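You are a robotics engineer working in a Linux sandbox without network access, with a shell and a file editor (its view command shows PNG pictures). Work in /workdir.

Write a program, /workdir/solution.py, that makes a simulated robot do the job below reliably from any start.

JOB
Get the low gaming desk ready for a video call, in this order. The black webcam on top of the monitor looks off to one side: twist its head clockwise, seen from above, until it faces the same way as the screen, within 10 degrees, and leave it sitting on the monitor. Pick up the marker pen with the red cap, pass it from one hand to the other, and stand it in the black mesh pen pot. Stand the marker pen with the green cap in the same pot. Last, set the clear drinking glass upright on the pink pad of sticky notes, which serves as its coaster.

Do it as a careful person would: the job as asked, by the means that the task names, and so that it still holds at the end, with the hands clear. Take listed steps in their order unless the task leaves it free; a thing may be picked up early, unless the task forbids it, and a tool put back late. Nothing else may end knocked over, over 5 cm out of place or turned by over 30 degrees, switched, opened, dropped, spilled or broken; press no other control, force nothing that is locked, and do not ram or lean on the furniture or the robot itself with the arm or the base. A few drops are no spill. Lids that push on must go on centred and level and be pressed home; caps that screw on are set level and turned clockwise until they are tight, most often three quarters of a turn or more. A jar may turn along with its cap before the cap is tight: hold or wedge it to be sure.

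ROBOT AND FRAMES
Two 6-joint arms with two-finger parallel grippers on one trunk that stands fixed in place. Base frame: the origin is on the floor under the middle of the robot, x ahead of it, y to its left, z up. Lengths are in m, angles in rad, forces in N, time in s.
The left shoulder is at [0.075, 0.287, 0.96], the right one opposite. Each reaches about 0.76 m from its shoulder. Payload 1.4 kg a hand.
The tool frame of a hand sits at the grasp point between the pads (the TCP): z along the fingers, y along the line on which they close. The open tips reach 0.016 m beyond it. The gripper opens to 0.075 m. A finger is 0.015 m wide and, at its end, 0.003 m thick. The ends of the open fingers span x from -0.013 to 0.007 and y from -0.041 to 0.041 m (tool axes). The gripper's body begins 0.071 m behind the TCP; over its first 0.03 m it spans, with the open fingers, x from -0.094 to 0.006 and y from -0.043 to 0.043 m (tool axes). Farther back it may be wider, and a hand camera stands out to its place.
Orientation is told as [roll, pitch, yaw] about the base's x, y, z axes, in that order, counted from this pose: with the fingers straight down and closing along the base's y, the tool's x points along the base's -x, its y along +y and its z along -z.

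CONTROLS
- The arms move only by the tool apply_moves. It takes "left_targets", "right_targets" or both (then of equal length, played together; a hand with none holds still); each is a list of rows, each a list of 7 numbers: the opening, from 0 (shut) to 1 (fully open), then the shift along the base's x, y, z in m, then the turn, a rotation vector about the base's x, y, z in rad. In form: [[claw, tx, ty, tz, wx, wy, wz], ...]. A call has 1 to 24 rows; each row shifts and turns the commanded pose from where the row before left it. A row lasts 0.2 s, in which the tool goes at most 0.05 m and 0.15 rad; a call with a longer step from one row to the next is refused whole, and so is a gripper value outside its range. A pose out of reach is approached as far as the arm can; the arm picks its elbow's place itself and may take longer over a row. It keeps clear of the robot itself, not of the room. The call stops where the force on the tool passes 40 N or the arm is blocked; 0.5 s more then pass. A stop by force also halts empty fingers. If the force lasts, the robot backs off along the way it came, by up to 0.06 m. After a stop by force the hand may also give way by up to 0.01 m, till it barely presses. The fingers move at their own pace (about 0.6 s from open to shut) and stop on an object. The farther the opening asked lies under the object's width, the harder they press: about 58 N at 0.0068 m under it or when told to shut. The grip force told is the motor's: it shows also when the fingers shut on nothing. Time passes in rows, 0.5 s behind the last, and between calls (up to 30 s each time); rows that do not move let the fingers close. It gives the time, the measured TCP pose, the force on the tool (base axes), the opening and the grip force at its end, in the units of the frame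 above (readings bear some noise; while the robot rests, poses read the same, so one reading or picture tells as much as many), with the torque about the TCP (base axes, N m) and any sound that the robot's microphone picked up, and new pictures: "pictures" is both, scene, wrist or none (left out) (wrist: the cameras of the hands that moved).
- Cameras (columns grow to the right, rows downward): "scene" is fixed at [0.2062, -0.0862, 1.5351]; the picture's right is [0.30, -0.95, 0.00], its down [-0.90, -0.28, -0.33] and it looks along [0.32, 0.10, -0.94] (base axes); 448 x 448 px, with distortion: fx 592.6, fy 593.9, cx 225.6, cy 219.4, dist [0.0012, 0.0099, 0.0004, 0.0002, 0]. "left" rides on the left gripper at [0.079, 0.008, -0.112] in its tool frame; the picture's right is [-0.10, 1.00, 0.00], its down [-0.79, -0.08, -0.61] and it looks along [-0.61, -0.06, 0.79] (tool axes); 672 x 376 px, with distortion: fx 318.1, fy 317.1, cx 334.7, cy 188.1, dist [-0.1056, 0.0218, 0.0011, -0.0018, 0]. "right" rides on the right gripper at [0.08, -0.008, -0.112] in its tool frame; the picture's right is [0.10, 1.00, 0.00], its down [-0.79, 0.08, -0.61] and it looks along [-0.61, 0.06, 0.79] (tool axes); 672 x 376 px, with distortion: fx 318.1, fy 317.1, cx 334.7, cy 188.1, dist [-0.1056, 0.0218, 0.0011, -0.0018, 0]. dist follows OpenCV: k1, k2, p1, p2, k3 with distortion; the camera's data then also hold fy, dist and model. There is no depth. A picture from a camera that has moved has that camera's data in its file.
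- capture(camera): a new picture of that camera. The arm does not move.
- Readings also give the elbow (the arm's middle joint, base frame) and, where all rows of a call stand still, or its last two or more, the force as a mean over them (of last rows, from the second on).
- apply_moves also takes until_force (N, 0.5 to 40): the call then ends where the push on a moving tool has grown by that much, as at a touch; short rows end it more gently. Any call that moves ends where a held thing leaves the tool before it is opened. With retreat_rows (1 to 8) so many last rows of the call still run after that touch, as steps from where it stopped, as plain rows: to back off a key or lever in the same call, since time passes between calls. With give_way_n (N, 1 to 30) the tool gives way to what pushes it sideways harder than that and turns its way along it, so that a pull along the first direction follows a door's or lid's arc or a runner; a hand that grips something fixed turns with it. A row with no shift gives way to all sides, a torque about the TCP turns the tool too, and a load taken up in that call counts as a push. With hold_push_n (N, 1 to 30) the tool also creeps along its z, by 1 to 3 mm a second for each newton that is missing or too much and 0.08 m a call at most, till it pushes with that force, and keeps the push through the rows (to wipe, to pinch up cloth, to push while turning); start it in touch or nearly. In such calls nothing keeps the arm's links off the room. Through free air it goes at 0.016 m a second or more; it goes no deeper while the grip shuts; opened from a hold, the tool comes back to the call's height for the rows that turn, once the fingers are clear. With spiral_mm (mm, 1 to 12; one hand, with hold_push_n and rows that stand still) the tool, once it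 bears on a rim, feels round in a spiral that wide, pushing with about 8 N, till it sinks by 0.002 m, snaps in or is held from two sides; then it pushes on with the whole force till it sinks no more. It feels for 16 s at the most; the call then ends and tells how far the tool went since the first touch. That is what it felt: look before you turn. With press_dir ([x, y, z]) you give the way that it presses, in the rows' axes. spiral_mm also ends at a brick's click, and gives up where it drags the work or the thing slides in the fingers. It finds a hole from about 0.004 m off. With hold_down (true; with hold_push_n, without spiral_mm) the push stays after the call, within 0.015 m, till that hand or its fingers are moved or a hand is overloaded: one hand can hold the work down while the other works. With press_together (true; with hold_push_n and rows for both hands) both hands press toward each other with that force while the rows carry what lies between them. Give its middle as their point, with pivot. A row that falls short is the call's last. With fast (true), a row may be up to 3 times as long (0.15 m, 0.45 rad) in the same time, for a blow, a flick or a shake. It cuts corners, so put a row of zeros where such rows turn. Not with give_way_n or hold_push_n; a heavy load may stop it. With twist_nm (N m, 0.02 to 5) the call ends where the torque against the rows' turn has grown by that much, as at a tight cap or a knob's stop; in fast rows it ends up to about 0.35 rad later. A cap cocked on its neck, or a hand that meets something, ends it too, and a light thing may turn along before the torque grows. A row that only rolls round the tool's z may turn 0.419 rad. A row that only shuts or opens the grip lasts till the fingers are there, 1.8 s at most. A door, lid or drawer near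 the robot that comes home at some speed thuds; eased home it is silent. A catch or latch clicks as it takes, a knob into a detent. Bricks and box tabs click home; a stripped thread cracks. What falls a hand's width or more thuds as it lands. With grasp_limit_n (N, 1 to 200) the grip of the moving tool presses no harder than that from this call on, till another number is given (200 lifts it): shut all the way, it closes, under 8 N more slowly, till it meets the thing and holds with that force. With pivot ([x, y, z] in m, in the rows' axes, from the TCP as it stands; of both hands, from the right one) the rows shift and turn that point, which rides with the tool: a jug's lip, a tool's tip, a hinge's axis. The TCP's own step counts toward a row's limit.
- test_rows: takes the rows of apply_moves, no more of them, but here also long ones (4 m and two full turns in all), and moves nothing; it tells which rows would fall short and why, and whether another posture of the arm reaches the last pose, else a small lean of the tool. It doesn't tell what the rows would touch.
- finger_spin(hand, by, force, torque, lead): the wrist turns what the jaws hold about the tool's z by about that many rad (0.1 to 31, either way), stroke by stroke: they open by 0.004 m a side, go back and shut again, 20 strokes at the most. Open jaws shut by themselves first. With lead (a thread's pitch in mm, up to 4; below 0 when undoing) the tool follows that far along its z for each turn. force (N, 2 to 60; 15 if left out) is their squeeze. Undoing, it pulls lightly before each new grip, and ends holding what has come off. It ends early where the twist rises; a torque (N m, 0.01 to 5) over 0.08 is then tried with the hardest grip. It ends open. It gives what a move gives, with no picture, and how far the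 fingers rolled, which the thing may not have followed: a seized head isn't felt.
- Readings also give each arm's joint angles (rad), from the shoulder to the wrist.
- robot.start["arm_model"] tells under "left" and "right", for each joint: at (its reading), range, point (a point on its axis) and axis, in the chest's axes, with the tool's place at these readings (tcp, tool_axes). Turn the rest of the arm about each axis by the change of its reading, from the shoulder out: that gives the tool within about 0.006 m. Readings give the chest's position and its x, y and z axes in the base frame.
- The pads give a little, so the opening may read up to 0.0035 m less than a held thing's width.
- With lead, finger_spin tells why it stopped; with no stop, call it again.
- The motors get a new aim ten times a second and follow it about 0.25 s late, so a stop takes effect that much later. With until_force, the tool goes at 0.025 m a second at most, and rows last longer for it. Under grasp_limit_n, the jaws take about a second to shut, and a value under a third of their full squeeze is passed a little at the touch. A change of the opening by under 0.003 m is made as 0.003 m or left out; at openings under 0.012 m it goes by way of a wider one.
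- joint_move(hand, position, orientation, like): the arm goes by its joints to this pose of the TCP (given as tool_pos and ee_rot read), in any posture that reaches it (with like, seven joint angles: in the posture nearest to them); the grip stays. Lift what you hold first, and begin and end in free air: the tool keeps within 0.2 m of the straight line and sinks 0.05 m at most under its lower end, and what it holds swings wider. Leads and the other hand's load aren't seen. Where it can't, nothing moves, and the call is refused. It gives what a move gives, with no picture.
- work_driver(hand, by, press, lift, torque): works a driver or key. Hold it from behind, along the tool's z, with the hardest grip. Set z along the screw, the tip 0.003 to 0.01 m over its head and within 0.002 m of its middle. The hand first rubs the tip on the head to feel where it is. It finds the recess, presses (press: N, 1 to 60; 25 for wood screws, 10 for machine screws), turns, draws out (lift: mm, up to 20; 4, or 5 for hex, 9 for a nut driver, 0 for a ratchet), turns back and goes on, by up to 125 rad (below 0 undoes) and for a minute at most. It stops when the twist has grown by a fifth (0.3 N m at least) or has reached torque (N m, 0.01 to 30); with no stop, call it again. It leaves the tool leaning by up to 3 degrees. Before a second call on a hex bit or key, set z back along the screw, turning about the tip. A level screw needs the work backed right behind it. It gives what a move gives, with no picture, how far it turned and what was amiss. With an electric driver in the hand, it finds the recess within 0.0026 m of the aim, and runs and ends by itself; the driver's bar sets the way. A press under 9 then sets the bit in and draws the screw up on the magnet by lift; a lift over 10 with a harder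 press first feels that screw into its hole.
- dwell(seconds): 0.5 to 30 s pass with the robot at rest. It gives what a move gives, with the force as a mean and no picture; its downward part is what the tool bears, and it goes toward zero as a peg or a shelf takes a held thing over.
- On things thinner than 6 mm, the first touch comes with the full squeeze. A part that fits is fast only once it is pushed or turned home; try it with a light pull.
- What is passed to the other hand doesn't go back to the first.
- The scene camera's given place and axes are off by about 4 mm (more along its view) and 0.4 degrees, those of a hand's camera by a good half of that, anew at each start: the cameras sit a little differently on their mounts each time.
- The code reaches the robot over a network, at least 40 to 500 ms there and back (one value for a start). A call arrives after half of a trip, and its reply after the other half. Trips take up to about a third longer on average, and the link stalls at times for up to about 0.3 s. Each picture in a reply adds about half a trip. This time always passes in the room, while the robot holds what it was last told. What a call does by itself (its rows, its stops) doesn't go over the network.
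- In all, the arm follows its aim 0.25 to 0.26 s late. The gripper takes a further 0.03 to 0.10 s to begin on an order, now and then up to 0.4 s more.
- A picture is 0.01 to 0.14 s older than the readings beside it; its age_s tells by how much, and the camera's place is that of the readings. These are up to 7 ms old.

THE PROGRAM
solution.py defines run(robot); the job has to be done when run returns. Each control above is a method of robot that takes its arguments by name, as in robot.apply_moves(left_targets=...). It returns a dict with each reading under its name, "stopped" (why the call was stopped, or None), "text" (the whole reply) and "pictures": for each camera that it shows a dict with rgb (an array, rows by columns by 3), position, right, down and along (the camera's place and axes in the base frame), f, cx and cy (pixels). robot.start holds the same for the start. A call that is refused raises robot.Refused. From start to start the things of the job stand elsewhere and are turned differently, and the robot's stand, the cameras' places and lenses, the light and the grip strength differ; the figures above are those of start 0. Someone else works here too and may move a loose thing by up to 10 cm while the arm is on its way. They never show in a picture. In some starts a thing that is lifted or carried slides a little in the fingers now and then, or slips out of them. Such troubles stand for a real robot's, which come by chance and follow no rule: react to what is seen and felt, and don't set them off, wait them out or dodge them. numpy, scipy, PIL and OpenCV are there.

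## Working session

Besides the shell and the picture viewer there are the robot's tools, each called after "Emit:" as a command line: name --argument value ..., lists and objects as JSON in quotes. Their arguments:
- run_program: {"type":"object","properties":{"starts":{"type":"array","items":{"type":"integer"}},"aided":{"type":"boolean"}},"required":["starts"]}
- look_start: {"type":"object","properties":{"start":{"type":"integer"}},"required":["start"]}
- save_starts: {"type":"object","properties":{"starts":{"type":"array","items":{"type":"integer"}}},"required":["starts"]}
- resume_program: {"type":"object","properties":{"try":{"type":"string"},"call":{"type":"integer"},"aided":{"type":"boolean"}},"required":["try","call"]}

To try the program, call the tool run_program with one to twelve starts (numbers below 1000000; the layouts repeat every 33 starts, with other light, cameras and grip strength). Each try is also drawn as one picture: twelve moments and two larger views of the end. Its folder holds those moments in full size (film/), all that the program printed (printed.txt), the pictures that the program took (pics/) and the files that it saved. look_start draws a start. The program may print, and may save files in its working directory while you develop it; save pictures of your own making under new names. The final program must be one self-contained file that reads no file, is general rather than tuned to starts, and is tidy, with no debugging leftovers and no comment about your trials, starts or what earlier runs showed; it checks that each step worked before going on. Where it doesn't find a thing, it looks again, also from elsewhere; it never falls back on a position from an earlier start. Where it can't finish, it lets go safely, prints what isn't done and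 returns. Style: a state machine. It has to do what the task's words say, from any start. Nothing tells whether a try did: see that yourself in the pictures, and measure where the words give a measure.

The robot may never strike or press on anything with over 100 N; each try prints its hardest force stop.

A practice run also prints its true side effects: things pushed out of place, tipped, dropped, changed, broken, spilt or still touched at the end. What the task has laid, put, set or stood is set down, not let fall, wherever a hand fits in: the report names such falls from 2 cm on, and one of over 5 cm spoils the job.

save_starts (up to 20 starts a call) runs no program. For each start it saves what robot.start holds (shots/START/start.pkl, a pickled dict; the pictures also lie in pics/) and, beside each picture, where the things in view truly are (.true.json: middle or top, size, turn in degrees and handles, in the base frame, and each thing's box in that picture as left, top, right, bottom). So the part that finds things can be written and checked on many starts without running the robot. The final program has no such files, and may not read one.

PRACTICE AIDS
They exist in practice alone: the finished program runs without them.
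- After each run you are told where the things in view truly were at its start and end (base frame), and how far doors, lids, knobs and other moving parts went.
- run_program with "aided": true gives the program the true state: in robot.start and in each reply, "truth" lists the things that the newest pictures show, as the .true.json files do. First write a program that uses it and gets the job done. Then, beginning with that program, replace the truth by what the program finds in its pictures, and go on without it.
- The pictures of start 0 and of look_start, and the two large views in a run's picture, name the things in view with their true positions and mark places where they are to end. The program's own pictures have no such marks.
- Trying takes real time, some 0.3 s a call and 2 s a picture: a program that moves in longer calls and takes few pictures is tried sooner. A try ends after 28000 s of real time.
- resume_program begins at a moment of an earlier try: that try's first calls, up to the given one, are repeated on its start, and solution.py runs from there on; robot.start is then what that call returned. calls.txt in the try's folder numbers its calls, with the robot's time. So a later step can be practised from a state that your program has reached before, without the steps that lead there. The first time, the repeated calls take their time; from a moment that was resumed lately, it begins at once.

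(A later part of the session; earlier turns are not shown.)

Emit:
run_program --starts '[200,201,202,203,204,205,206,207,208,210]'

```text
start 200: the program ran to its end; ended at 568 s after 470 calls; force stops 0; side effects: none; picture: runs/025_start200/film.png
truly, at the start (base frame, m): webcam head middle [0.613, 0.096, 0.739], turned to 40.0 degrees (shut -60.0, open 60.0); marker pen middle [0.393, 0.09, 0.409], turned -90.0 degrees; pen pot middle [0.395, -0.037, 0.357], turned 178.0 degrees; marker pen middle [0.417, 0.09, 0.409], turned -90.0 degrees; tumbler middle [0.405, 0.09, 0.354], turned -90.0 degrees; sticky notes middle [0.405, -0.145, 0.313], turned -90.0 degrees; webcam middle [0.619, 0.096, 0.695], turned -90.0 degrees; extension lead plug middle [0.359, 0.536, 0.76], turned -6.0 degrees
truly, at the end (base frame, m): webcam head middle [0.613, 0.094, 0.739], turned to -0.9 degrees (shut -60.0, open 60.0); marker pen middle [0.381, -0.038, 0.377], turned 167.0 degrees; pen pot middle [0.395, -0.037, 0.357], turned 178.0 degrees; marker pen middle [0.389, -0.018, 0.378], turned 171.0 degrees; tumbler middle [0.405, -0.145, 0.364], turned -126.0 degrees; sticky notes middle [0.405, -0.145, 0.313], turned -90.0 degrees; lamp plug middle [0.309, 0.54, 0.5], turned -6.0 degrees; headset middle [0.457, 0.303, 0.37], turned -90.0 degrees; webcam middle [0.619, 0.095, 0.695], turned -90.0 degrees; headset volume wheel middle [0.404, 0.224, 0.336], turned to 120.0 degrees (shut 0.0, open 240.0); lamp cord middle [0.379, 0.465, 0.359]; menu mouse button middle [0.508, -0.263, 0.334], slid to -0.0 (shut 0.0, open 0.001); mouse middle [0.479, -0.242, 0.329], turned -99.0 degrees; scroll wheel middle [0.514, -0.247, 0.334], turned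 to -0.0 degrees (shut 0.0, open 360.0); control key middle [0.484, 0.191, 0.332], slid to -0.0 (shut 0.0, open 0.004); main mouse button middle [0.514, -0.231, 0.334], slid to -0.0 (shut 0.0, open 0.001)
truly, parts that move: webcam head turns from -60 (shut) to 60 (open) degrees: 40 at the start, -0.9 to 40.1 on the way, -0.9 at the end; monitor screen turns from -4 (shut) to 15 (open) degrees: -0 at the start, -0.2 to -0 on the way, -0.2 at the end; decimal key slides from 0 (shut) to 4 (open) mm: -0 at the start, -0 to -0 on the way, -0 at the end; keypad zero key slides from 0 (shut) to 4 (open) mm: -0 at the start, -0 to -0 on the way, -0 at the end; keypad enter key slides from 0 (shut) to 4 (open) mm: -0 at the start, -0 to -0 on the way, -0 at the end; forward arrow key slides from 0 (shut) to 4 (open) mm: -0 at the start, -0 to -0 on the way, -0 at the end; keypad three key slides from 0 (shut) to 4 (open) mm: -0 at the start, -0 to -0 on the way, -0 at the end; keypad two key slides from 0 (shut) to 4 (open) mm: -0 at the start, -0 to -0 on the way, -0 at the end
The job is done.

start 201: the program ran to its end; ended at 516 s after 218 calls; force stops 0; side effects: none; picture: runs/025_start201/film.png
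truly, at the start (base frame, m): webcam head middle [0.563, 0.046, 0.739], turned to 40.0 degrees (shut -60.0, open 60.0); marker pen middle [0.343, 0.04, 0.409], turned -90.0 degrees; pen pot middle [0.355, -0.088, 0.357], turned 0.0 degrees; marker pen middle [0.367, 0.04, 0.409], turned -90.0 degrees; tumbler middle [0.355, 0.04, 0.354], turned -90.0 degrees; sticky notes middle [0.349, -0.187, 0.313], turned 102.0 degrees; webcam middle [0.569, 0.046, 0.695], turned -90.0 degrees
truly, at the end (base frame, m): webcam head middle [0.563, 0.045, 0.739], turned to -1.4 degrees (shut -60.0, open 60.0); marker pen middle [0.343, -0.088, 0.376], turned 157.0 degrees; pen pot middle [0.355, -0.088, 0.357], turned 0.0 degrees; marker pen middle [0.351, -0.069, 0.378], turned 162.0 degrees; tumbler middle [0.348, -0.186, 0.364], turned -116.0 degrees; sticky notes middle [0.349, -0.187, 0.313], turned 102.0 degrees; headset middle [0.407, 0.253, 0.37], turned -90.0 degrees; webcam middle [0.569, 0.045, 0.695], turned -90.0 degrees; lamp cord middle [0.329, 0.415, 0.359]; forward mouse button middle [0.441, -0.262, 0.33], slid to -0.0 (shut 0.0, open 0.001); menu mouse button middle [0.458, -0.313, 0.334], slid to -0.0 (shut 0.0, open 0.001); scroll wheel middle [0.464, -0.297, 0.334], turned to -0.0 degrees (shut 0.0, open 360.0); main mouse button middle [0.464, -0.281, 0.334], slid to -0.0 (shut 0.0, open 0.001); mouse middle [0.429, -0.292, 0.329], turned -99.0 degrees; keypad enter key middle [0.436, -0.219, 0.333], slid to -0.0 (shut 0.0, open 0.004); decimal key middle [0.427, -0.2, 0.332], slid to -0.0 (shut 0.0, open 0.004)
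truly, parts that move: webcam head turns from -60 (shut) to 60 (open) degrees: 40 at the start, -1.4 to 40.2 on the way, -1.4 at the end; monitor screen turns from -4 (shut) to 15 (open) degrees: -0 at the start, -0.2 to -0 on the way, -0.2 at the end; keypad zero key slides from 0 (shut) to 4 (open) mm: -0 at the start, -0 to -0 on the way, -0 at the end; forward arrow key slides from 0 (shut) to 4 (open) mm: -0 at the start, -0 to -0 on the way, -0 at the end; decimal key slides from 0 (shut) to 4 (open) mm: -0 at the start, -0 to -0 on the way, -0 at the end; down arrow key slides from 0 (shut) to 4 (open) mm: -0 at the start, -0 to -0 on the way, -0 at the end; back arrow key slides from 0 (shut) to 4 (open) mm: -0 at the start, -0 to -0 on the way, -0 at the end; keypad one key slides from 0 (shut) to 4 (open) mm: -0 at the start, -0 to -0 on the way, -0 at the end
The job is done.

start 202: the program ran to its end; ended at 455 s after 221 calls; force stops 0; side effects: none; picture: runs/025_start202/film.png
truly, at the start (base frame, m): webcam head middle [0.513, -0.004, 0.739], turned to 40.0 degrees (shut -60.0, open 60.0); marker pen middle [0.293, -0.01, 0.409], turned -90.0 degrees; pen pot middle [0.295, -0.14, 0.357], turned -88.0 degrees; marker pen middle [0.317, -0.01, 0.409], turned -90.0 degrees; tumbler middle [0.305, -0.01, 0.354], turned -90.0 degrees; sticky notes middle [0.305, -0.245, 0.313], turned -90.0 degrees; webcam middle [0.519, -0.004, 0.695], turned -90.0 degrees
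truly, at the end (base frame, m): webcam head middle [0.512, -0.008, 0.739], turned to -0.1 degrees (shut -60.0, open 60.0); marker pen middle [0.279, -0.142, 0.378], turned 170.0 degrees; pen pot middle [0.295, -0.14, 0.357], turned -88.0 degrees; marker pen middle [0.29, -0.123, 0.377], turned 170.0 degrees; tumbler middle [0.308, -0.246, 0.364], turned -86.0 degrees; sticky notes middle [0.305, -0.245, 0.313], turned -90.0 degrees; lamp plug middle [0.209, 0.44, 0.5], turned -6.0 degrees; decimal key middle [0.377, -0.251, 0.332], slid to -0.0 (shut 0.0, open 0.004); keypad enter key middle [0.386, -0.269, 0.333], slid to -0.0 (shut 0.0, open 0.004); keypad zero key middle [0.377, -0.232, 0.332], slid to -0.0 (shut 0.0, open 0.004); forward mouse button middle [0.391, -0.312, 0.33], slid to -0.0 (shut 0.0, open 0.001); mouse middle [0.379, -0.342, 0.329], turned -99.0 degrees; keypad three key middle [0.396, -0.251, 0.333], slid to -0.0 (shut 0.0, open 0.004); forward arrow key middle [0.378, -0.209, 0.332], slid to -0.0 (shut 0.0, open 0.004); keypad two key middle [0.396, -0.232, 0.333], slid to -0.0 (shut 0.0, open 0.004); main mouse button middle [0.414, -0.331, 0.334], slid to -0.0 (shut 0.0, open 0.001)
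truly, parts that move: webcam head turns from -60 (shut) to 60 (open) degrees: 40 at the start, -0.1 to 40 on the way, -0.1 at the end; monitor screen turns from -4 (shut) to 15 (open) degrees: -0 at the start, -0.2 to -0 on the way, -0.2 at the end; back arrow key slides from 0 (shut) to 4 (open) mm: -0 at the start, -0 to -0 on the way, -0 at the end; down arrow key slides from 0 (shut) to 4 (open) mm: -0 at the start, -0 to -0 on the way, -0 at the end; second control key slides from 0 (shut) to 4 (open) mm: -0 at the start, -0 to -0 on the way, -0 at the end; up arrow key slides from 0 (shut) to 4 (open) mm: -0 at the start, -0 to -0 on the way, -0 at the end; second shift key slides from 0 (shut) to 4 (open) mm: -0 at the start, -0 to -0 on the way, -0 at the end; forward arrow key slides from 0 (shut) to 4 (open) mm: -0 at the start, -0 to -0 on the way, -0 at the end
The job is done.

start 203: the program ran to its end; ended at 540 s after 366 calls; force stops 0; side effects: none; picture: runs/025_start203/film.png
truly, at the start (base frame, m): webcam head middle [0.563, 0.096, 0.739], turned to 40.0 degrees (shut -60.0, open 60.0); marker pen middle [0.343, 0.09, 0.409], turned -90.0 degrees; pen pot middle [0.341, -0.035, 0.357], turned 95.0 degrees; marker pen middle [0.367, 0.09, 0.409], turned -90.0 degrees; tumbler middle [0.355, 0.09, 0.354], turned -90.0 degrees; sticky notes middle [0.355, -0.145, 0.313], turned -90.0 degrees; webcam middle [0.569, 0.096, 0.695], turned -90.0 degrees
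truly, at the end (base frame, m): webcam head middle [0.562, 0.094, 0.739], turned to 0.5 degrees (shut -60.0, open 60.0); marker pen middle [0.326, -0.034, 0.378], turned 178.0 degrees; pen pot middle [0.341, -0.035, 0.357], turned 95.0 degrees; marker pen middle [0.329, -0.051, 0.379], turned 178.0 degrees; tumbler middle [0.354, -0.144, 0.364], turned -116.0 degrees; sticky notes middle [0.355, -0.145, 0.313], turned -90.0 degrees; webcam middle [0.569, 0.094, 0.695], turned -92.0 degrees; headset middle [0.407, 0.303, 0.37], turned -90.0 degrees; lamp plug middle [0.259, 0.54, 0.5], turned -6.0 degrees; headset volume wheel middle [0.354, 0.224, 0.336], turned to 120.0 degrees (shut 0.0, open 240.0); monitor screen middle [0.561, 0.04, 0.524], turned to -0.2 degrees (shut -4.0, open 15.0); menu mouse button middle [0.458, -0.263, 0.334], slid to -0.0 (shut 0.0, open 0.001); control key middle [0.434, 0.191, 0.332], slid to -0.0 (shut 0.0, open 0.004); scroll wheel middle [0.464, -0.247, 0.334], turned to -0.0 degrees (shut 0.0, open 360.0); mouse middle [0.429, -0.242, 0.329], turned -99.0 degrees; main mouse button middle [0.464, -0.231, 0.334], slid to -0.0 (shut 0.0, open 0.001)
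truly, parts that move: webcam head turns from -60 (shut) to 60 (open) degrees: 40 at the start, 0.5 to 40 on the way, 0.5 at the end; monitor screen turns from -4 (shut) to 15 (open) degrees: -0 at the start, -0.2 to -0 on the way, -0.2 at the end; decimal key slides from 0 (shut) to 4 (open) mm: -0 at the start, -0 to -0 on the way, -0 at the end; keypad enter key slides from 0 (shut) to 4 (open) mm: -0 at the start, -0 to -0 on the way, -0 at the end; keypad zero key slides from 0 (shut) to 4 (open) mm: -0 at the start, -0 to -0 on the way, -0 at the end; keypad three key slides from 0 (shut) to 4 (open) mm: -0 at the start, -0 to -0 on the way, -0 at the end; forward arrow key slides from 0 (shut) to 4 (open) mm: -0 at the start, -0 to -0 on the way, -0 at the end; keypad two key slides from 0 (shut) to 4 (open) mm: -0 at the start, -0 to -0 on the way, -0 at the end
The job is done.

start 204: the program ran to its end; ended at 560 s after 366 calls; force stops 0; side effects: none; picture: runs/025_start204/film.png
truly, at the start (base frame, m): webcam head middle [0.613, 0.096, 0.739], turned to 40.0 degrees (shut -60.0, open 60.0); marker pen middle [0.393, 0.09, 0.409], turned -90.0 degrees; pen pot middle [0.388, -0.033, 0.357], turned 3.0 degrees; marker pen middle [0.417, 0.09, 0.409], turned -90.0 degrees; tumbler middle [0.405, 0.09, 0.354], turned -90.0 degrees; sticky notes middle [0.405, -0.145, 0.313], turned -90.0 degrees; webcam middle [0.619, 0.096, 0.695], turned -90.0 degrees
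truly, at the end (base frame, m): webcam head middle [0.613, 0.094, 0.739], turned to -0.2 degrees (shut -60.0, open 60.0); marker pen middle [0.372, -0.032, 0.378], turned -176.0 degrees; pen pot middle [0.388, -0.033, 0.357], turned 3.0 degrees; marker pen middle [0.38, -0.048, 0.378], turned -172.0 degrees; tumbler middle [0.403, -0.144, 0.364], turned -128.0 degrees; sticky notes middle [0.405, -0.145, 0.313], turned -90.0 degrees; lamp plug middle [0.309, 0.54, 0.5], turned -6.0 degrees; headset middle [0.457, 0.303, 0.37], turned -90.0 degrees; webcam middle [0.619, 0.094, 0.695], turned -90.0 degrees; headset volume wheel middle [0.404, 0.224, 0.336], turned to 120.0 degrees (shut 0.0, open 240.0); lamp cord middle [0.379, 0.464, 0.359]; menu mouse button middle [0.508, -0.263, 0.334], slid to -0.0 (shut 0.0, open 0.001); mouse middle [0.479, -0.242, 0.329], turned -99.0 degrees; scroll wheel middle [0.514, -0.247, 0.334], turned to -0.0 degrees (shut 0.0, open 360.0); main mouse button middle [0.514, -0.231, 0.334], slid to -0.0 (shut 0.0, open 0.001); keypad enter key middle [0.486, -0.169, 0.333], slid to -0.0 (shut 0.0, open 0.004)
truly, parts that move: webcam head turns from -60 (shut) to 60 (open) degrees: 40 at the start, -0.2 to 40 on the way, -0.2 at the end; monitor screen turns from -4 (shut) to 15 (open) degrees: -0 at the start, -0.2 to -0 on the way, -0.2 at the end; decimal key slides from 0 (shut) to 4 (open) mm: -0 at the start, -0 to -0 on the way, -0 at the end; keypad enter key slides from 0 (shut) to 4 (open) mm: -0 at the start, -0 to -0 on the way, -0 at the end; keypad zero key slides from 0 (shut) to 4 (open) mm: -0 at the start, -0 to -0 on the way, -0 at the end; forward arrow key slides from 0 (shut) to 4 (open) mm: -0 at the start,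 -0 to -0 on the way, -0 at the end; keypad three key slides from 0 (shut) to 4 (open) mm: -0 at the start, -0 to -0 on the way, -0 at the end; keypad two key slides from 0 (shut) to 4 (open) mm: -0 at the start, -0 to -0 on the way, -0 at the end
The job is done.

start 205: the program ran to its end; ended at 519 s after 344 calls; force stops 0; side effects: none; picture: runs/025_start205/film.png
truly, at the start (base frame, m): webcam head middle [0.513, 0.096, 0.739], turned to 40.0 degrees (shut -60.0, open 60.0); marker pen middle [0.293, 0.09, 0.409], turned -90.0 degrees; pen pot middle [0.29, -0.043, 0.357], turned -99.0 degrees; marker pen middle [0.317, 0.09, 0.409], turned -90.0 degrees; tumbler middle [0.305, 0.09, 0.354], turned -90.0 degrees; sticky notes middle [0.305, -0.145, 0.313], turned -90.0 degrees; webcam middle [0.519, 0.096, 0.695], turned -90.0 degrees; monitor screen middle [0.511, 0.04, 0.524], turned to -0.0 degrees (shut -4.0, open 15.0)
truly, at the end (base frame, m): webcam head middle [0.513, 0.094, 0.739], turned to -1.4 degrees (shut -60.0, open 60.0); marker pen middle [0.279, -0.05, 0.377], turned -177.0 degrees; pen pot middle [0.29, -0.043, 0.357], turned -99.0 degrees; marker pen middle [0.281, -0.03, 0.38], turned -137.0 degrees; tumbler middle [0.305, -0.138, 0.364], turned -126.0 degrees; sticky notes middle [0.305, -0.145, 0.313], turned -90.0 degrees; webcam middle [0.519, 0.095, 0.695], turned -90.0 degrees; headset middle [0.357, 0.303, 0.37], turned -90.0 degrees; monitor screen middle [0.511, 0.04, 0.524], turned to -0.2 degrees (shut -4.0, open 15.0); menu mouse button middle [0.408, -0.263, 0.334], slid to -0.0 (shut 0.0, open 0.001); scroll wheel middle [0.414, -0.247, 0.334], turned to -0.0 degrees (shut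 0.0, open 360.0); main mouse button middle [0.414, -0.231, 0.334], slid to -0.0 (shut 0.0, open 0.001); lamp plug middle [0.209, 0.54, 0.5], turned -6.0 degrees; headset volume wheel middle [0.304, 0.224, 0.336], turned to 120.0 degrees (shut 0.0, open 240.0); forward mouse button middle [0.391, -0.212, 0.33], slid to -0.0 (shut 0.0, open 0.001); mouse middle [0.379, -0.242, 0.329], turned -99.0 degrees
truly, parts that move: webcam head turns from -60 (shut) to 60 (open) degrees: 40 at the start, -1.4 to 40 on the way, -1.4 at the end; monitor screen turns from -4 (shut) to 15 (open) degrees: -0 at the start, -0.2 to -0 on the way, -0.2 at the end; keypad enter key slides from 0 (shut) to 4 (open) mm: -0 at the start, -0 to -0 on the way, -0 at the end; decimal key slides from 0 (shut) to 4 (open) mm: -0 at the start, -0 to -0 on the way, -0 at the end; keypad three key slides from 0 (shut) to 4 (open) mm: -0 at the start, -0 to -0 on the way, -0 at the end; keypad zero key slides from 0 (shut) to 4 (open) mm: -0 at the start, -0 to -0 on the way, -0 at the end; keypad six key slides from 0 (shut) to 4 (open) mm: -0 at the start, -0 to -0 on the way, -0 at the end; keypad two key slides from 0 (shut) to 4 (open) mm: -0 at the start, -0 to -0 on the way, -0 at the end
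The job is done.

start 206: the program ran to its end; ended at 403 s after 216 calls; force stops 0; side effects: none; picture: runs/025_start206/film.png
truly, at the start (base frame, m): webcam head middle [0.513, -0.004, 0.739], turned to 40.0 degrees (shut -60.0, open 60.0); marker pen middle [0.293, -0.01, 0.409], turned -90.0 degrees; pen pot middle [0.302, -0.15, 0.357], turned -90.0 degrees; marker pen middle [0.317, -0.01, 0.409], turned -90.0 degrees; tumbler middle [0.305, -0.01, 0.354], turned -90.0 degrees; sticky notes middle [0.305, -0.245, 0.313], turned -90.0 degrees; webcam middle [0.519, -0.004, 0.695], turned -90.0 degrees; monitor screen middle [0.511, -0.061, 0.524], turned to -0.0 degrees (shut -4.0, open 15.0)
truly, at the end (base frame, m): webcam head middle [0.513, -0.007, 0.739], turned to -1.9 degrees (shut -60.0, open 60.0); marker pen middle [0.288, -0.15, 0.377], turned 158.0 degrees; pen pot middle [0.302, -0.15, 0.357], turned -90.0 degrees; marker pen middle [0.297, -0.131, 0.378], turned 161.0 degrees; tumbler middle [0.302, -0.244, 0.364], turned -94.0 degrees; sticky notes middle [0.305, -0.245, 0.313], turned -90.0 degrees; lamp plug middle [0.209, 0.44, 0.5], turned -6.0 degrees; decimal key middle [0.377, -0.251, 0.332], slid to -0.0 (shut 0.0, open 0.004); keypad enter key middle [0.386, -0.269, 0.333], slid to -0.0 (shut 0.0, open 0.004); keypad zero key middle [0.377, -0.232, 0.332], slid to -0.0 (shut 0.0, open 0.004); forward mouse button middle [0.391, -0.312, 0.33], slid to -0.0 (shut 0.0, open 0.001); mouse middle [0.379, -0.342, 0.329], turned -99.0 degrees; keypad three key middle [0.396, -0.251, 0.333], slid to -0.0 (shut 0.0, open 0.004); forward arrow key middle [0.378, -0.209, 0.332], slid to -0.0 (shut 0.0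, open 0.004); keypad two key middle [0.396, -0.232, 0.333], slid to -0.0 (shut 0.0, open 0.004); main mouse button middle [0.414, -0.331, 0.334], slid to -0.0 (shut 0.0, open 0.001)
truly, parts that move: webcam head turns from -60 (shut) to 60 (open) degrees: 40 at the start, -1.9 to 40 on the way, -1.9 at the end; monitor screen turns from -4 (shut) to 15 (open) degrees: -0 at the start, -0.2 to -0 on the way, -0.2 at the end; back arrow key slides from 0 (shut) to 4 (open) mm: -0 at the start, -0 to -0 on the way, -0 at the end; down arrow key slides from 0 (shut) to 4 (open) mm: -0 at the start, -0 to -0 on the way, -0 at the end; second control key slides from 0 (shut) to 4 (open) mm: -0 at the start, -0 to -0 on the way, -0 at the end; up arrow key slides from 0 (shut) to 4 (open) mm: -0 at the start, -0 to -0 on the way, -0 at the end; second shift key slides from 0 (shut) to 4 (open) mm: -0 at the start, -0 to -0 on the way, -0 at the end; forward arrow key slides from 0 (shut) to 4 (open) mm: -0 at the start, -0 to -0 on the way, -0 at the end
The job is done.

start 207: the program ran to its end; ended at 505 s after 370 calls; force stops 0; side effects: none; picture: runs/025_start207/film.png
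truly, at the start (base frame, m): webcam head middle [0.513, 0.096, 0.739], turned to 40.0 degrees (shut -60.0, open 60.0); marker pen middle [0.293, 0.09, 0.409], turned -90.0 degrees; pen pot middle [0.302, -0.05, 0.357], turned -90.0 degrees; marker pen middle [0.317, 0.09, 0.409], turned -90.0 degrees; tumbler middle [0.305, 0.09, 0.354], turned -90.0 degrees; sticky notes middle [0.305, -0.145, 0.313], turned -90.0 degrees; webcam middle [0.519, 0.096, 0.695], turned -90.0 degrees
truly, at the end (base frame, m): webcam head middle [0.512, 0.094, 0.739], turned to 0.4 degrees (shut -60.0, open 60.0); marker pen middle [0.295, -0.053, 0.374], turned 175.0 degrees; pen pot middle [0.302, -0.05, 0.357], turned -90.0 degrees; marker pen middle [0.294, -0.034, 0.377], turned 176.0 degrees; tumbler middle [0.304, -0.144, 0.364], turned -154.0 degrees; sticky notes middle [0.305, -0.145, 0.313], turned -90.0 degrees; webcam middle [0.519, 0.094, 0.695], turned -92.0 degrees; headset middle [0.357, 0.303, 0.37], turned -90.0 degrees; monitor screen middle [0.511, 0.04, 0.524], turned to -0.2 degrees (shut -4.0, open 15.0); menu mouse button middle [0.408, -0.263, 0.334], slid to -0.0 (shut 0.0, open 0.001); scroll wheel middle [0.414, -0.247, 0.334], turned to -0.0 degrees (shut 0.0, open 360.0); main mouse button middle [0.414, -0.231, 0.334], slid to -0.0 (shut 0.0, open 0.001); headset volume wheel middle [0.304, 0.224, 0.336], turned to 120.0 degrees (shut 0.0, open 240.0); mouse middle [0.379, -0.242, 0.329], turned -99.0 degrees; forward mouse button middle [0.391, -0.212, 0.33], slid to -0.0 (shut 0.0, open 0.001); control key middle [0.384, 0.191, 0.332], slid to -0.0 (shut 0.0, open 0.004)
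truly, parts that move: webcam head turns from -60 (shut) to 60 (open) degrees: 40 at the start, 0.4 to 40 on the way, 0.4 at the end; monitor screen turns from -4 (shut) to 15 (open) degrees: -0 at the start, -0.2 to -0 on the way, -0.2 at the end; keypad enter key slides from 0 (shut) to 4 (open) mm: -0 at the start, -0 to -0 on the way, -0 at the end; decimal key slides from 0 (shut) to 4 (open) mm: -0 at the start, -0 to -0 on the way, -0 at the end; keypad three key slides from 0 (shut) to 4 (open) mm: -0 at the start, -0 to -0 on the way, -0 at the end; keypad zero key slides from 0 (shut) to 4 (open) mm: -0 at the start, -0 to -0 on the way, -0 at the end; keypad two key slides from 0 (shut) to 4 (open) mm: -0 at the start, -0 to -0 on the way, -0 at the end; keypad six key slides from 0 (shut) to 4 (open) mm: -0 at the start, -0 to -0 on the way, -0 at the end
The job is done.

start 208: the program ran to its end; ended at 564 s after 359 calls; force stops 0; side effects: none; picture: runs/025_start208/film.png
truly, at the start (base frame, m): webcam head middle [0.563, 0.096, 0.739], turned to 40.0 degrees (shut -60.0, open 60.0); marker pen middle [0.343, 0.09, 0.409], turned -90.0 degrees; pen pot middle [0.352, -0.05, 0.357], turned -90.0 degrees; marker pen middle [0.367, 0.09, 0.409], turned -90.0 degrees; tumbler middle [0.355, 0.09, 0.354], turned -90.0 degrees; sticky notes middle [0.355, -0.145, 0.313], turned -90.0 degrees; webcam middle [0.569, 0.096, 0.695], turned -90.0 degrees
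truly, at the end (base frame, m): webcam head middle [0.563, 0.095, 0.739], turned to -0.8 degrees (shut -60.0, open 60.0); marker pen middle [0.336, -0.051, 0.378], turned 169.0 degrees; pen pot middle [0.352, -0.05, 0.357], turned -90.0 degrees; marker pen middle [0.345, -0.034, 0.378], turned 167.0 degrees; tumbler middle [0.356, -0.139, 0.364], turned -151.0 degrees; sticky notes middle [0.355, -0.145, 0.313], turned -90.0 degrees; webcam middle [0.569, 0.096, 0.695], turned -90.0 degrees; headset middle [0.407, 0.303, 0.37], turned -90.0 degrees; lamp plug middle [0.259, 0.54, 0.5], turned -6.0 degrees; headset volume wheel middle [0.354, 0.224, 0.336], turned to 120.0 degrees (shut 0.0, open 240.0); menu mouse button middle [0.458, -0.263, 0.334], slid to -0.0 (shut 0.0, open 0.001); scroll wheel middle [0.464, -0.247, 0.334], turned to -0.0 degrees (shut 0.0, open 360.0); monitor screen middle [0.561, 0.04, 0.524], turned to -0.2 degrees (shut -4.0, open 15.0); mouse middle [0.429, -0.242, 0.329], turned -99.0 degrees; main mouse button middle [0.464, -0.231, 0.334], slid to -0.0 (shut 0.0, open 0.001); control key middle [0.434, 0.191, 0.332], slid to -0.0 (shut 0.0, open 0.004)
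truly, parts that move: webcam head turns from -60 (shut) to 60 (open) degrees: 40 at the start, -0.8 to 40 on the way, -0.8 at the end; monitor screen turns from -4 (shut) to 15 (open) degrees: -0 at the start, -0.2 to -0 on the way, -0.2 at the end; decimal key slides from 0 (shut) to 4 (open) mm: -0 at the start, -0 to -0 on the way, -0 at the end; keypad enter key slides from 0 (shut) to 4 (open) mm: -0 at the start, -0 to -0 on the way, -0 at the end; keypad zero key slides from 0 (shut) to 4 (open) mm: -0 at the start, -0 to -0 on the way, -0 at the end; keypad three key slides from 0 (shut) to 4 (open) mm: -0 at the start, -0 to -0 on the way, -0 at the end; forward arrow key slides from 0 (shut) to 4 (open) mm: -0 at the start, -0 to -0 on the way, -0 at the end; keypad two key slides from 0 (shut) to 4 (open) mm: -0 at the start, -0 to -0 on the way, -0 at the end
The job is done.

start 210: the program ran to its end; ended at 500 s after 221 calls; force stops 0; side effects: none; picture: runs/025_start210/film.png
truly, at the start (base frame, m): webcam head middle [0.513, 0.046, 0.739], turned to 40.0 degrees (shut -60.0, open 60.0); marker pen middle [0.293, 0.04, 0.409], turned -90.0 degrees; pen pot middle [0.302, -0.1, 0.357], turned -90.0 degrees; marker pen middle [0.317, 0.04, 0.409], turned -90.0 degrees; tumbler middle [0.305, 0.04, 0.354], turned -90.0 degrees; sticky notes middle [0.305, -0.195, 0.313], turned -90.0 degrees; webcam middle [0.519, 0.046, 0.695], turned -90.0 degrees
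truly, at the end (base frame, m): webcam head middle [0.513, 0.045, 0.739], turned to -1.5 degrees (shut -60.0, open 60.0); marker pen middle [0.29, -0.103, 0.376], turned 161.0 degrees; pen pot middle [0.302, -0.1, 0.357], turned -90.0 degrees; marker pen middle [0.296, -0.084, 0.378], turned 163.0 degrees; tumbler middle [0.306, -0.193, 0.364], turned -120.0 degrees; sticky notes middle [0.305, -0.195, 0.313], turned -90.0 degrees; webcam middle [0.519, 0.045, 0.695], turned -90.0 degrees; decimal key middle [0.377, -0.201, 0.332], slid to -0.0 (shut 0.0, open 0.004); keypad enter key middle [0.386, -0.219, 0.333], slid to -0.0 (shut 0.0, open 0.004); keypad zero key middle [0.377, -0.182, 0.332], slid to -0.0 (shut 0.0, open 0.004); forward mouse button middle [0.391, -0.262, 0.33], slid to -0.0 (shut 0.0, open 0.001); keypad three key middle [0.396, -0.201, 0.333], slid to -0.0 (shut 0.0, open 0.004); mouse middle [0.379, -0.292, 0.329], turned -99.0 degrees; forward arrow key middle [0.378, -0.159, 0.332], slid to -0.0 (shut 0.0, open 0.004); keypad two key middle [0.396, -0.182, 0.333], slid to -0.0 (shut 0.0, open 0.004); main mouse button middle [0.414, -0.281, 0.334], slid to -0.0 (shut 0.0, open 0.001)
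truly, parts that move: webcam head turns from -60 (shut) to 60 (open) degrees: 40 at the start, -1.5 to 40 on the way, -1.5 at the end; monitor screen turns from -4 (shut) to 15 (open) degrees: -0 at the start, -0.2 to -0 on the way, -0.2 at the end; forward arrow key slides from 0 (shut) to 4 (open) mm: -0 at the start, -0 to -0 on the way, -0 at the end; keypad zero key slides from 0 (shut) to 4 (open) mm: -0 at the start, -0 to -0 on the way, -0 at the end; keypad one key slides from 0 (shut) to 4 (open) mm: -0 at the start, -0 to -0 on the way, -0 at the end; down arrow key slides from 0 (shut) to 4 (open) mm: -0 at the start, -0 to -0 on the way, -0 at the end; keypad two key slides from 0 (shut) to 4 (open) mm: -0 at the start, -0 to -0 on the way, -0 at the end; decimal key slides from 0 (shut) to 4 (open) mm: -0 at the start, -0 to -0 on the way, -0 at the end
The job is done.
```

View /workdir/runs/025_start205/film.png

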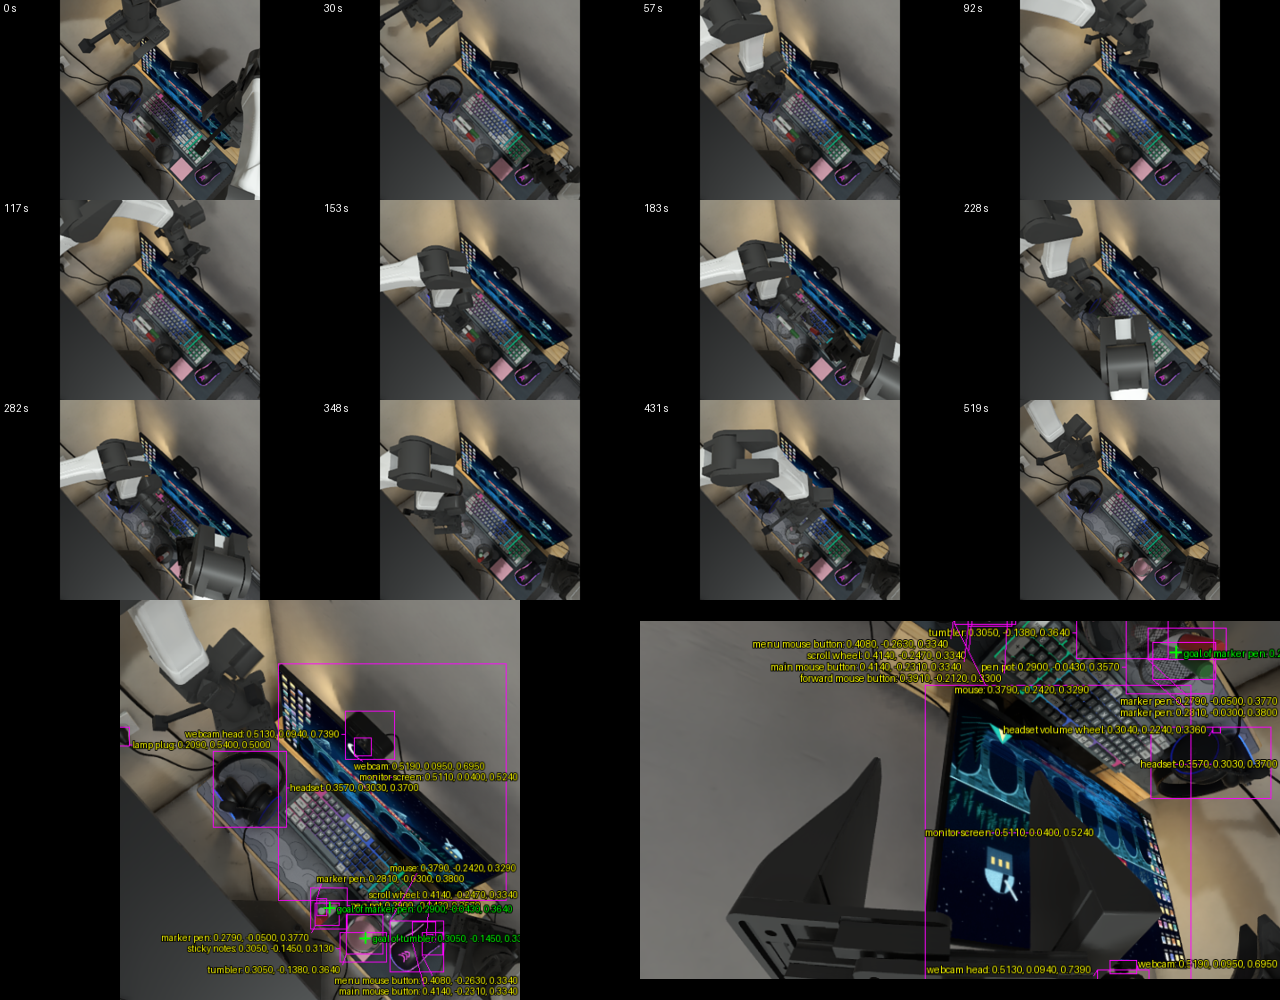

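```bash
cd /workdir; cp solution.py dev/solution_025.py; ls runs/025_start200; cat runs/025_start200/printed.txt; tail -5 runs/025_start200/calls.txt; awk '{print $2,$3}' runs/025_start200/calls.txt | head -5; grep -c test_rows runs/025_start20*/calls.txt
```

```text
calls.txt
film
film.png
pics
printed.txt
solution.py
The job is done.
466 559.4 s capture
467 560.8 s test_rows
468 563.7 s apply_moves
469 563.9 s capture
470 567.6 s apply_moves
1.6 s
4.5 s
4.7 s
7.5 s
7.6 s
runs/025_start200/calls.txt:242
runs/025_start201/calls.txt:24
runs/025_start202/calls.txt:25
runs/025_start203/calls.txt:135
runs/025_start204/calls.txt:139
runs/025_start205/calls.txt:115
runs/025_start206/calls.txt:24
runs/025_start207/calls.txt:130
runs/025_start208/calls.txt:136
```

```bash
cd /workdir/runs; grep -l "not in the" */printed.txt; for f in $(grep -l "not in the" */printed.txt); do d=$(dirname $f); echo "== $d"; cat $f | head -8; grep -A3 -B4 -m1 "TROUBLE the [a-z]* is not in" $d/notes.txt | cut -c1-260; done 2>&1 | head -150
```

```text
020_start24/printed.txt
== 020_start24
pick_glass: the glass is not in the right hand
pick_glass: the glass is not in the right hand
pick_glass: the glass is not in the right hand
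pick_glass: the right hand was stopped (right hand out of reach, approached as far as the arm can)
pick_glass: the glass is not in the right hand
pick_glass: the glass is not in the right hand
Not done: set the glass on the pad; take the hands clear
plan right [45. 25.  0.] [ 329.9 -158.7  411.9] [ 0. 25.  0.]
near [343.2  74.7 401.9] 0.58
gat r [380.8  61.6 418.7] w 15.8 g 0.0 miss [-13.9 -16.2 -17.8  -1.4   1.5   0. ] pen[352,-50,357] y-90 t0 tum[355,90,354] y-90 t0 sti[355,-145,313] y-90 t0
ggrip r [380.3  61.1 418.7] w 0.0 g 14.5 miss [-13.5 -15.7 -17.8  -1.3   1.4   0. ] pen[352,-50,357] y-90 t0 tum[355,90,354] y-90 t0 sti[355,-145,313] y-90 t0
TROUBLE the glass is not in the right hand
trouble l [351.5 291.5 662.9] w 74.9 g 0.1 mar[346,-53,374] y172 t58 mar[344,-32,378] y173 t69
trouble r [380.3  61.1 418.7] w 0.0 g 14.5 mar[346,-53,374] y172 t58 mar[344,-32,378] y173 t69
trouble l [351.5 291.5 662.9] w 74.9 g 0.1 mar[346,-53,374] y172 t58 mar[344,-32,378] y173 t69
```

```bash
cd /workdir/runs; ls -d *_start3 *_start11 *_start30 *_start40 *_start37; for f in */printed.txt; do n=$(grep -v "The job is done" $f | wc -l); if [ $n -gt 0 ] && [[ $f > 017 ]]; then echo "$f: $(head -3 $f | cut -c1-110| tr '\n' '|')"; fi; done
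```

```text
015_start3
016_start3
017_start11
017_start3
018_start3
020_start30
022_start40
023_start37
023_start40
017_start11/printed.txt: set_glass: the right hand was stopped (stopped in row 5 (right hand): the held thing left the tool; the comman|The job is done.|
017_start3/printed.txt: set_glass: the right hand was stopped (stopped in row 8 (right hand): the held thing left the tool; the comman|The job is done.|
017_start4/printed.txt: stand_pen: the right hand was stopped (right hand out of reach, approached as far as the arm can)|recover: the right hand was stopped (right hand out of reach, approached as far as the arm can)|recover: the right hand was stopped (right hand out of reach, approached as far as the arm can)|
019_start21/printed.txt: find_webcam: the left hand was stopped (stopped in row 14 (left hand): the arm was blocked; the commanded pose|
020_start21/printed.txt: find_webcam: the left hand was stopped (stopped in row 14 (left hand): the arm was blocked; the commanded pose|The job is done.|
020_start24/printed.txt: pick_glass: the glass is not in the right hand|pick_glass: the glass is not in the right hand|pick_glass: the glass is not in the right hand|
020_start30/printed.txt: set_glass: the right hand was stopped (stopped in row 5 (right hand): the held thing left the tool; the comman|The job is done.|
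021_start24/printed.txt: start [0.3076, -0.1285, 0.9635] [0.011, -0.004, 0.0] 0.0 []|up [0.3202, -0.1207, 1.027] [0.054, -0.077, 0.0] 1.0 ['right hand out of reach, approached as far as the arm c|down [0.3086, -0.1263, 0.7134] [0.019, -0.016, 0.002] 3.2 []|
022_start101/printed.txt: find_webcam: the left hand is held back|The job is done.|
022_start40/printed.txt: pick_glass: the glass cannot be brought to the pad|pick_glass: the glass cannot be brought to the pad|pick_glass: the glass cannot be brought to the pad|
022_start43/printed.txt: pick_pen: the left hand is held back|find_pen: the pen was not found|find_pen: the pen was not found|
023_start40/printed.txt: set_glass: the right hand was stopped (stopped in row 6 (right hand): the held thing left the tool; the comman|pick_glass: the glass is not where it was seen|pick_glass: the glass is not where it was seen|
023_start42/printed.txt: pick_glass: the left hand was stopped (stopped in row 6 (left hand): the force on the tool passed its limit at|The job is done.|
```

```bash
cd /workdir/runs; for d in 017_start11 017_start3 020_start30 023_start40; do echo "== $d"; cut -c1-400 $d/printed.txt | head -4; grep -B4 -A12 -m1 "TROUBLE" $d/notes.txt | cut -c1-220; done; grep -A12 -m1 '^plan' 023_start37/notes.txt | cut -c1-220
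```

```text
== 017_start11
set_glass: the right hand was stopped (stopped in row 5 (right hand): the held thing left the tool; the commanded pose is now the measured one)
The job is done.
gat r [337.6  -4.4 391.8] w 16.0 g 0.1 miss [-1.  -0.1 -0.1  0.   0.1  0.1] pen[352,-100,357] y-90 t0 tum[355,40,354] y-90 t0 sti[355,-195,313] y-90 t0
ggrip r [338.8  -3.7 392.1] w 5.1 g 30.9 miss [-2.1 -0.8 -0.3 -0.2  0.3 -0.3] pen[352,-100,357] y-90 t0 tum[354,40,355] y-87 t0 sti[355,-195,313] y-90 t0
gup r [336.8  -5.9 412.4] w 5.1 g 30.6 miss [-0.1  1.3 -0.6 -0.3  0.2 -0. ] pen[352,-100,357] y-90 t0 tum[350,36,373] y-88 t0 sti[355,-195,313] y-90 t0
== set_glass call 213
TROUBLE the right hand was stopped (stopped in row 5 (right hand): the held thing left the tool; the commanded pose is now the measured one)
trouble l [351.5 291.  660.3] w 74.7 g 0.0 mar[344,-92,374] y-163 t60 mar[347,-116,377] y-176 t65
trouble r [347.6   6.8 457.8] w 0.0 g 21.7 mar[344,-92,374] y-163 t60 mar[347,-116,377] y-176 t65
trouble l [351.5 291.  660.3] w 74.7 g 0.0 mar[344,-92,374] y-163 t60 mar[347,-116,377] y-176 t65
== recover call 217
== find_glass call 220
seek glass [338.5   0.  398.8] [] 0.63
seek pad [ 337.8 -201.5  316.8] [-1.3] 0.91
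gfound r [ 287.8 -253.6  585. ] w 75.0 g 0.1 pen[352,-100,357] y-90 t0 tum[350,5,354] y-86 t0 sti[355,-195,313] y-90 t0
== pick_glass call 234
plan right [-30.  30.   0.] [ 337.8 -201.5  408.8] [ 0. 30.  0.]
near [336.4  -0.6 398.8] 0.55
gat r [313.2 -32.7 391.5] w 16.0 g 0.2 miss [ 1.   1.6  0.3  0.1 -0.   0.2] pen[352,-100,357] y-90 t0 tum[350,5,354] y-86 t0 sti[355,-195,313] y-90 t0
== 017_start3
set_glass: the right hand was stopped (stopped in row 8 (right hand): the held thing left the tool; the commanded pose is now the measured one)
The job is done.
gat r [336.8   3.7 392.7] w 15.7 g 0.1 miss [ 0.5  0.9  0.1 -0.1 -0.2 -0.1] pen[355,-88,357] y0 t0 tum[355,40,354] y-90 t0 sti[349,-187,313] y102 t0
ggrip r [338.    5.6 393.5] w 5.3 g 30.9 miss [-0.8 -1.  -0.7 -0.1 -0.2 -0.3] pen[355,-88,357] y0 t0 tum[353,40,355] y-86 t0 sti[349,-187,313] y102 t0
gup r [337.2   3.  411.9] w 5.3 g 31.7 miss [ 0.1  1.6  0.9 -0.1  0.2 -0.1] pen[355,-88,357] y0 t0 tum[352,37,373] y-87 t0 sti[349,-187,313] y102 t0
== set_glass call 211
TROUBLE the right hand was stopped (stopped in row 8 (right hand): the held thing left the tool; the commanded pose is now the measured one)
trouble l [351.6 291.3 660.9] w 74.9 g 0.0 mar[348,-94,374] y174 t68 mar[346,-75,377] y175 t64
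trouble r [347.5  17.6 492.5] w 0.0 g 22.9 mar[348,-94,374] y174 t68 mar[346,-75,377] y175 t64
trouble l [351.6 291.3 660.9] w 74.9 g 0.0 mar[348,-94,374] y174 t68 mar[346,-75,377] y175 t64
== recover call 215
== find_glass call 218
seek glass [346.2  -8.8 399.8] [] 0.59
seek pad [ 336.8 -185.2  317.8] [12.9] 0.91
gfound r [ 284.  -236.3  585.4] w 75.0 g 0.1 pen[355,-89,358] y0 t1 tum[359,-10,354] y-82 t0 sti[349,-187,313] y102 t0
== pick_glass call 232
plan right [45. 15.  0.] [ 336.8 -185.2  409.8] [ 0. 15.  0.]
near [346.4  -8.8 399.8] 0.35
gat r [370.4 -38.3 393.1] w 16.2 g 0.0 miss [-0.3  0.1 -0.3  0.1 -0.1 -0.2] pen[355,-89,358] y0 t1 tum[359,-10,354] y-82 t0 sti[349,-187,313] y102 t0
== 020_start30
set_glass: the right hand was stopped (stopped in row 5 (right hand): the held thing left the tool; the commanded pose is now the measured one)
The job is done.
gat r [299.5  -8.6 392.7] w 16.2 g 0.1 miss [0.4 0.9 0.2 0.  0.1 0.2] pen[302,-100,357] y-90 t0 tum[305,40,354] y-90 t0 sti[305,-195,313] y-90 t0
ggrip r [300.2  -8.7 392.4] w 5.1 g 31.3 miss [-0.3  1.1  0.6  0.1  0.  -0.1] pen[302,-100,357] y-90 t0 tum[304,40,355] y-89 t0 sti[305,-195,313] y-90 t0
gup r [299.6  -8.2 412.2] w 5.1 g 30.7 miss [ 0.3  0.5  0.7 -0.5  0.1  0.1] pen[302,-100,357] y-90 t0 tum[301,38,373] y-89 t1 sti[305,-195,313] y-90 t0
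== set_glass call 212
TROUBLE the right hand was stopped (stopped in row 5 (right hand): the held thing left the tool; the commanded pose is now the measured one)
trouble l [352.6 288.6 661.7] w 75.1 g 0.1 mar[297,-100,374] y161 t59 mar[300,-79,378] y164 t68
trouble r [307.2   1.6 460.3] w 0.0 g 7.2 mar[297,-100,374] y161 t59 mar[300,-79,378] y164 t68
trouble l [352.6 288.6 661.7] w 75.1 g 0.1 mar[297,-100,374] y161 t59 mar[300,-79,378] y164 t68
== recover call 216
== find_glass call 219
seek glass [304.4  -6.9 400. ] [] 0.59
seek pad [ 293.3 -206.2  318. ] [-2.9] 0.89
gfound r [ 242.7 -255.6  585.9] w 75.1 g 0.2 pen[302,-100,357] y-90 t0 tum[305,1,354] y-88 t0 sti[305,-195,313] y-90 t0
== pick_glass call 233
plan right [45. 20.  0.] [ 293.3 -206.2  410. ] [ 0. 20.  0.]
near [302.3 -11.4 400. ] 0.5
gat r [326.  -41.2 392.8] w 16.2 g 0.1 miss [ 0.1  0.5  0.1 -0.2 -0.1 -0.1] pen[302,-100,357] y-90 t0 tum[305,1,354] y-88 t0 sti[305,-195,313] y-90 t0
== 023_start40
set_glass: the right hand was stopped (stopped in row 6 (right hand): the held thing left the tool; the commanded pose is now the measured one)
pick_glass: the glass is not where it was seen
pick_glass: the glass is not where it was seen
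pick_glass: the glass is not where it was seen
gat r [321.5  28.5 397.3] w 15.9 g 0.1 miss [-0.7 -0.1  0.  -0.2  0.2 -0.1] pen[290,-43,357] y-99 t0 tum[319,47,354] y-82 t0 sti[305,-145,313] y-90 t0
ggrip r [320.9  28.9 397.2] w 4.8 g 51.1 miss [-0.1 -0.5  0.1 -0.2  0.2  0. ] pen[290,-43,357] y-99 t0 tum[317,46,355] y-78 t0 sti[305,-145,313] y-90 t0
gup r [324.3  32.4 418.6] w 4.8 g 50.6 miss [-3.5 -3.9 -1.3 -0.7  0.5  0.1] pen[290,-43,357] y-99 t0 tum[318,50,375] y-78 t1 sti[305,-145,313] y-90 t0
== set_glass call 341
TROUBLE the right hand was stopped (stopped in row 6 (right hand): the held thing left the tool; the commanded pose is now the measured one)
trouble l [351.5 291.3 660.6] w 74.7 g 0.0 mar[283,-47,374] y165 t59 mar[286,-27,376] y165 t64
trouble r [333.7  43.3 485.7] w 0.0 g 29.0 mar[283,-47,374] y165 t59 mar[286,-27,376] y165 t64
trouble l [351.5 291.3 660.6] w 74.7 g 0.0 mar[283,-47,374] y165 t59 mar[286,-27,376] y165 t64
== recover call 345
== find_glass call 347
seek glass [287.1  36.6 404.3] [] 0.43
seek pad [ 277.  -142.2  322.3] [-0.5] 0.88
gfound r [ 225.  -193.3  609.7] w 75.0 g 0.0 pen[290,-43,357] y-99 t0 tum[332,31,365] y-74 t36 sti[305,-145,313] y-90 t0
== pick_glass call 361
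plan right [52.5 30.   7. ] [ 277.  -142.2  414.3] 22.5
near [297.8  32.8 404.3] 0.11
TROUBLE the glass is not where it was seen
plan right [ 7.5 30.   7. ] [ 288.8 -253.   410.5] 7.5
near [293.2 -19.9 400.5] 0.54
gat r [293.6 -57.8 393.5] w 16.1 g 0.0 miss [ 0.5  0.1  0.   0.1  0.1 -0.2] pen[295,-140,357] y-88 t0 tum[305,-10,354] y-90 t0 sti[305,-245,313] y-90 t0
ggrip r [293.5 -56.6 393.1] w 5.0 g 33.6 miss [ 0.6 -1.   0.5 -0.1 -0.4 -0.3] pen[295,-140,357] y-88 t0 tum[300,-10,355] y-83 t1 sti[305,-245,313] y-90 t0
gup r [297.5 -52.7 415.4] w 4.8 g 31.6 miss [-3.4 -4.9 -1.9 -0.7  0.2 -0.1] pen[295,-140,357] y-88 t0 tum[301,-8,371] y-85 t2 sti[305,-245,313] y-90 t0
== set_glass call 213
ghover r [ 288.3 -290.9  424.5] w 3.8 g 34.0 miss [ 1.4  0.1 -1.  -0.2 -0.1 -0.1] pen[295,-140,357] y-88 t0 tum[305,-246,378] y-90 t1 sti[305,-245,313] y-90 t0
glow r [ 288.9 -290.7  415. ] w 3.8 g 34.3 miss [ 0.8 -0.   0.5  0.2  0.   0.3] pen[295,-140,357] y-88 t0 tum[307,-247,368] y-90 t2 sti[305,-245,313] y-90 t0
gdown r [ 293.6 -291.3  409.6] w 3.8 g 33.9 miss [-3.8  0.6 -6.1 -0.2  0.8 -0. ] pen[295,-140,357] y-88 t0 tum[309,-246,364] y-90 t0 sti[305,-245,313] y-90 t0
grest r [ 293.2 -291.2  408.8] w 3.8 g 34.0 miss [-3.5  0.5 -5.3 -0.1  1.   0. ] pen[295,-140,357] y-88 t0 tum[310,-246,364] y-90 t1 sti[306,-245,313] y-90 t0
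gout r [ 280.  -293.5  500.8] w 14.9 g 0.0 pen[295,-140,357] y-88 t0 tum[310,-245,364] y-90 t0 sti[306,-245,313] y-90 t0
== find_glass call 225
seek glass [ 294.1 -253.7  410.5] [] 0.61
```

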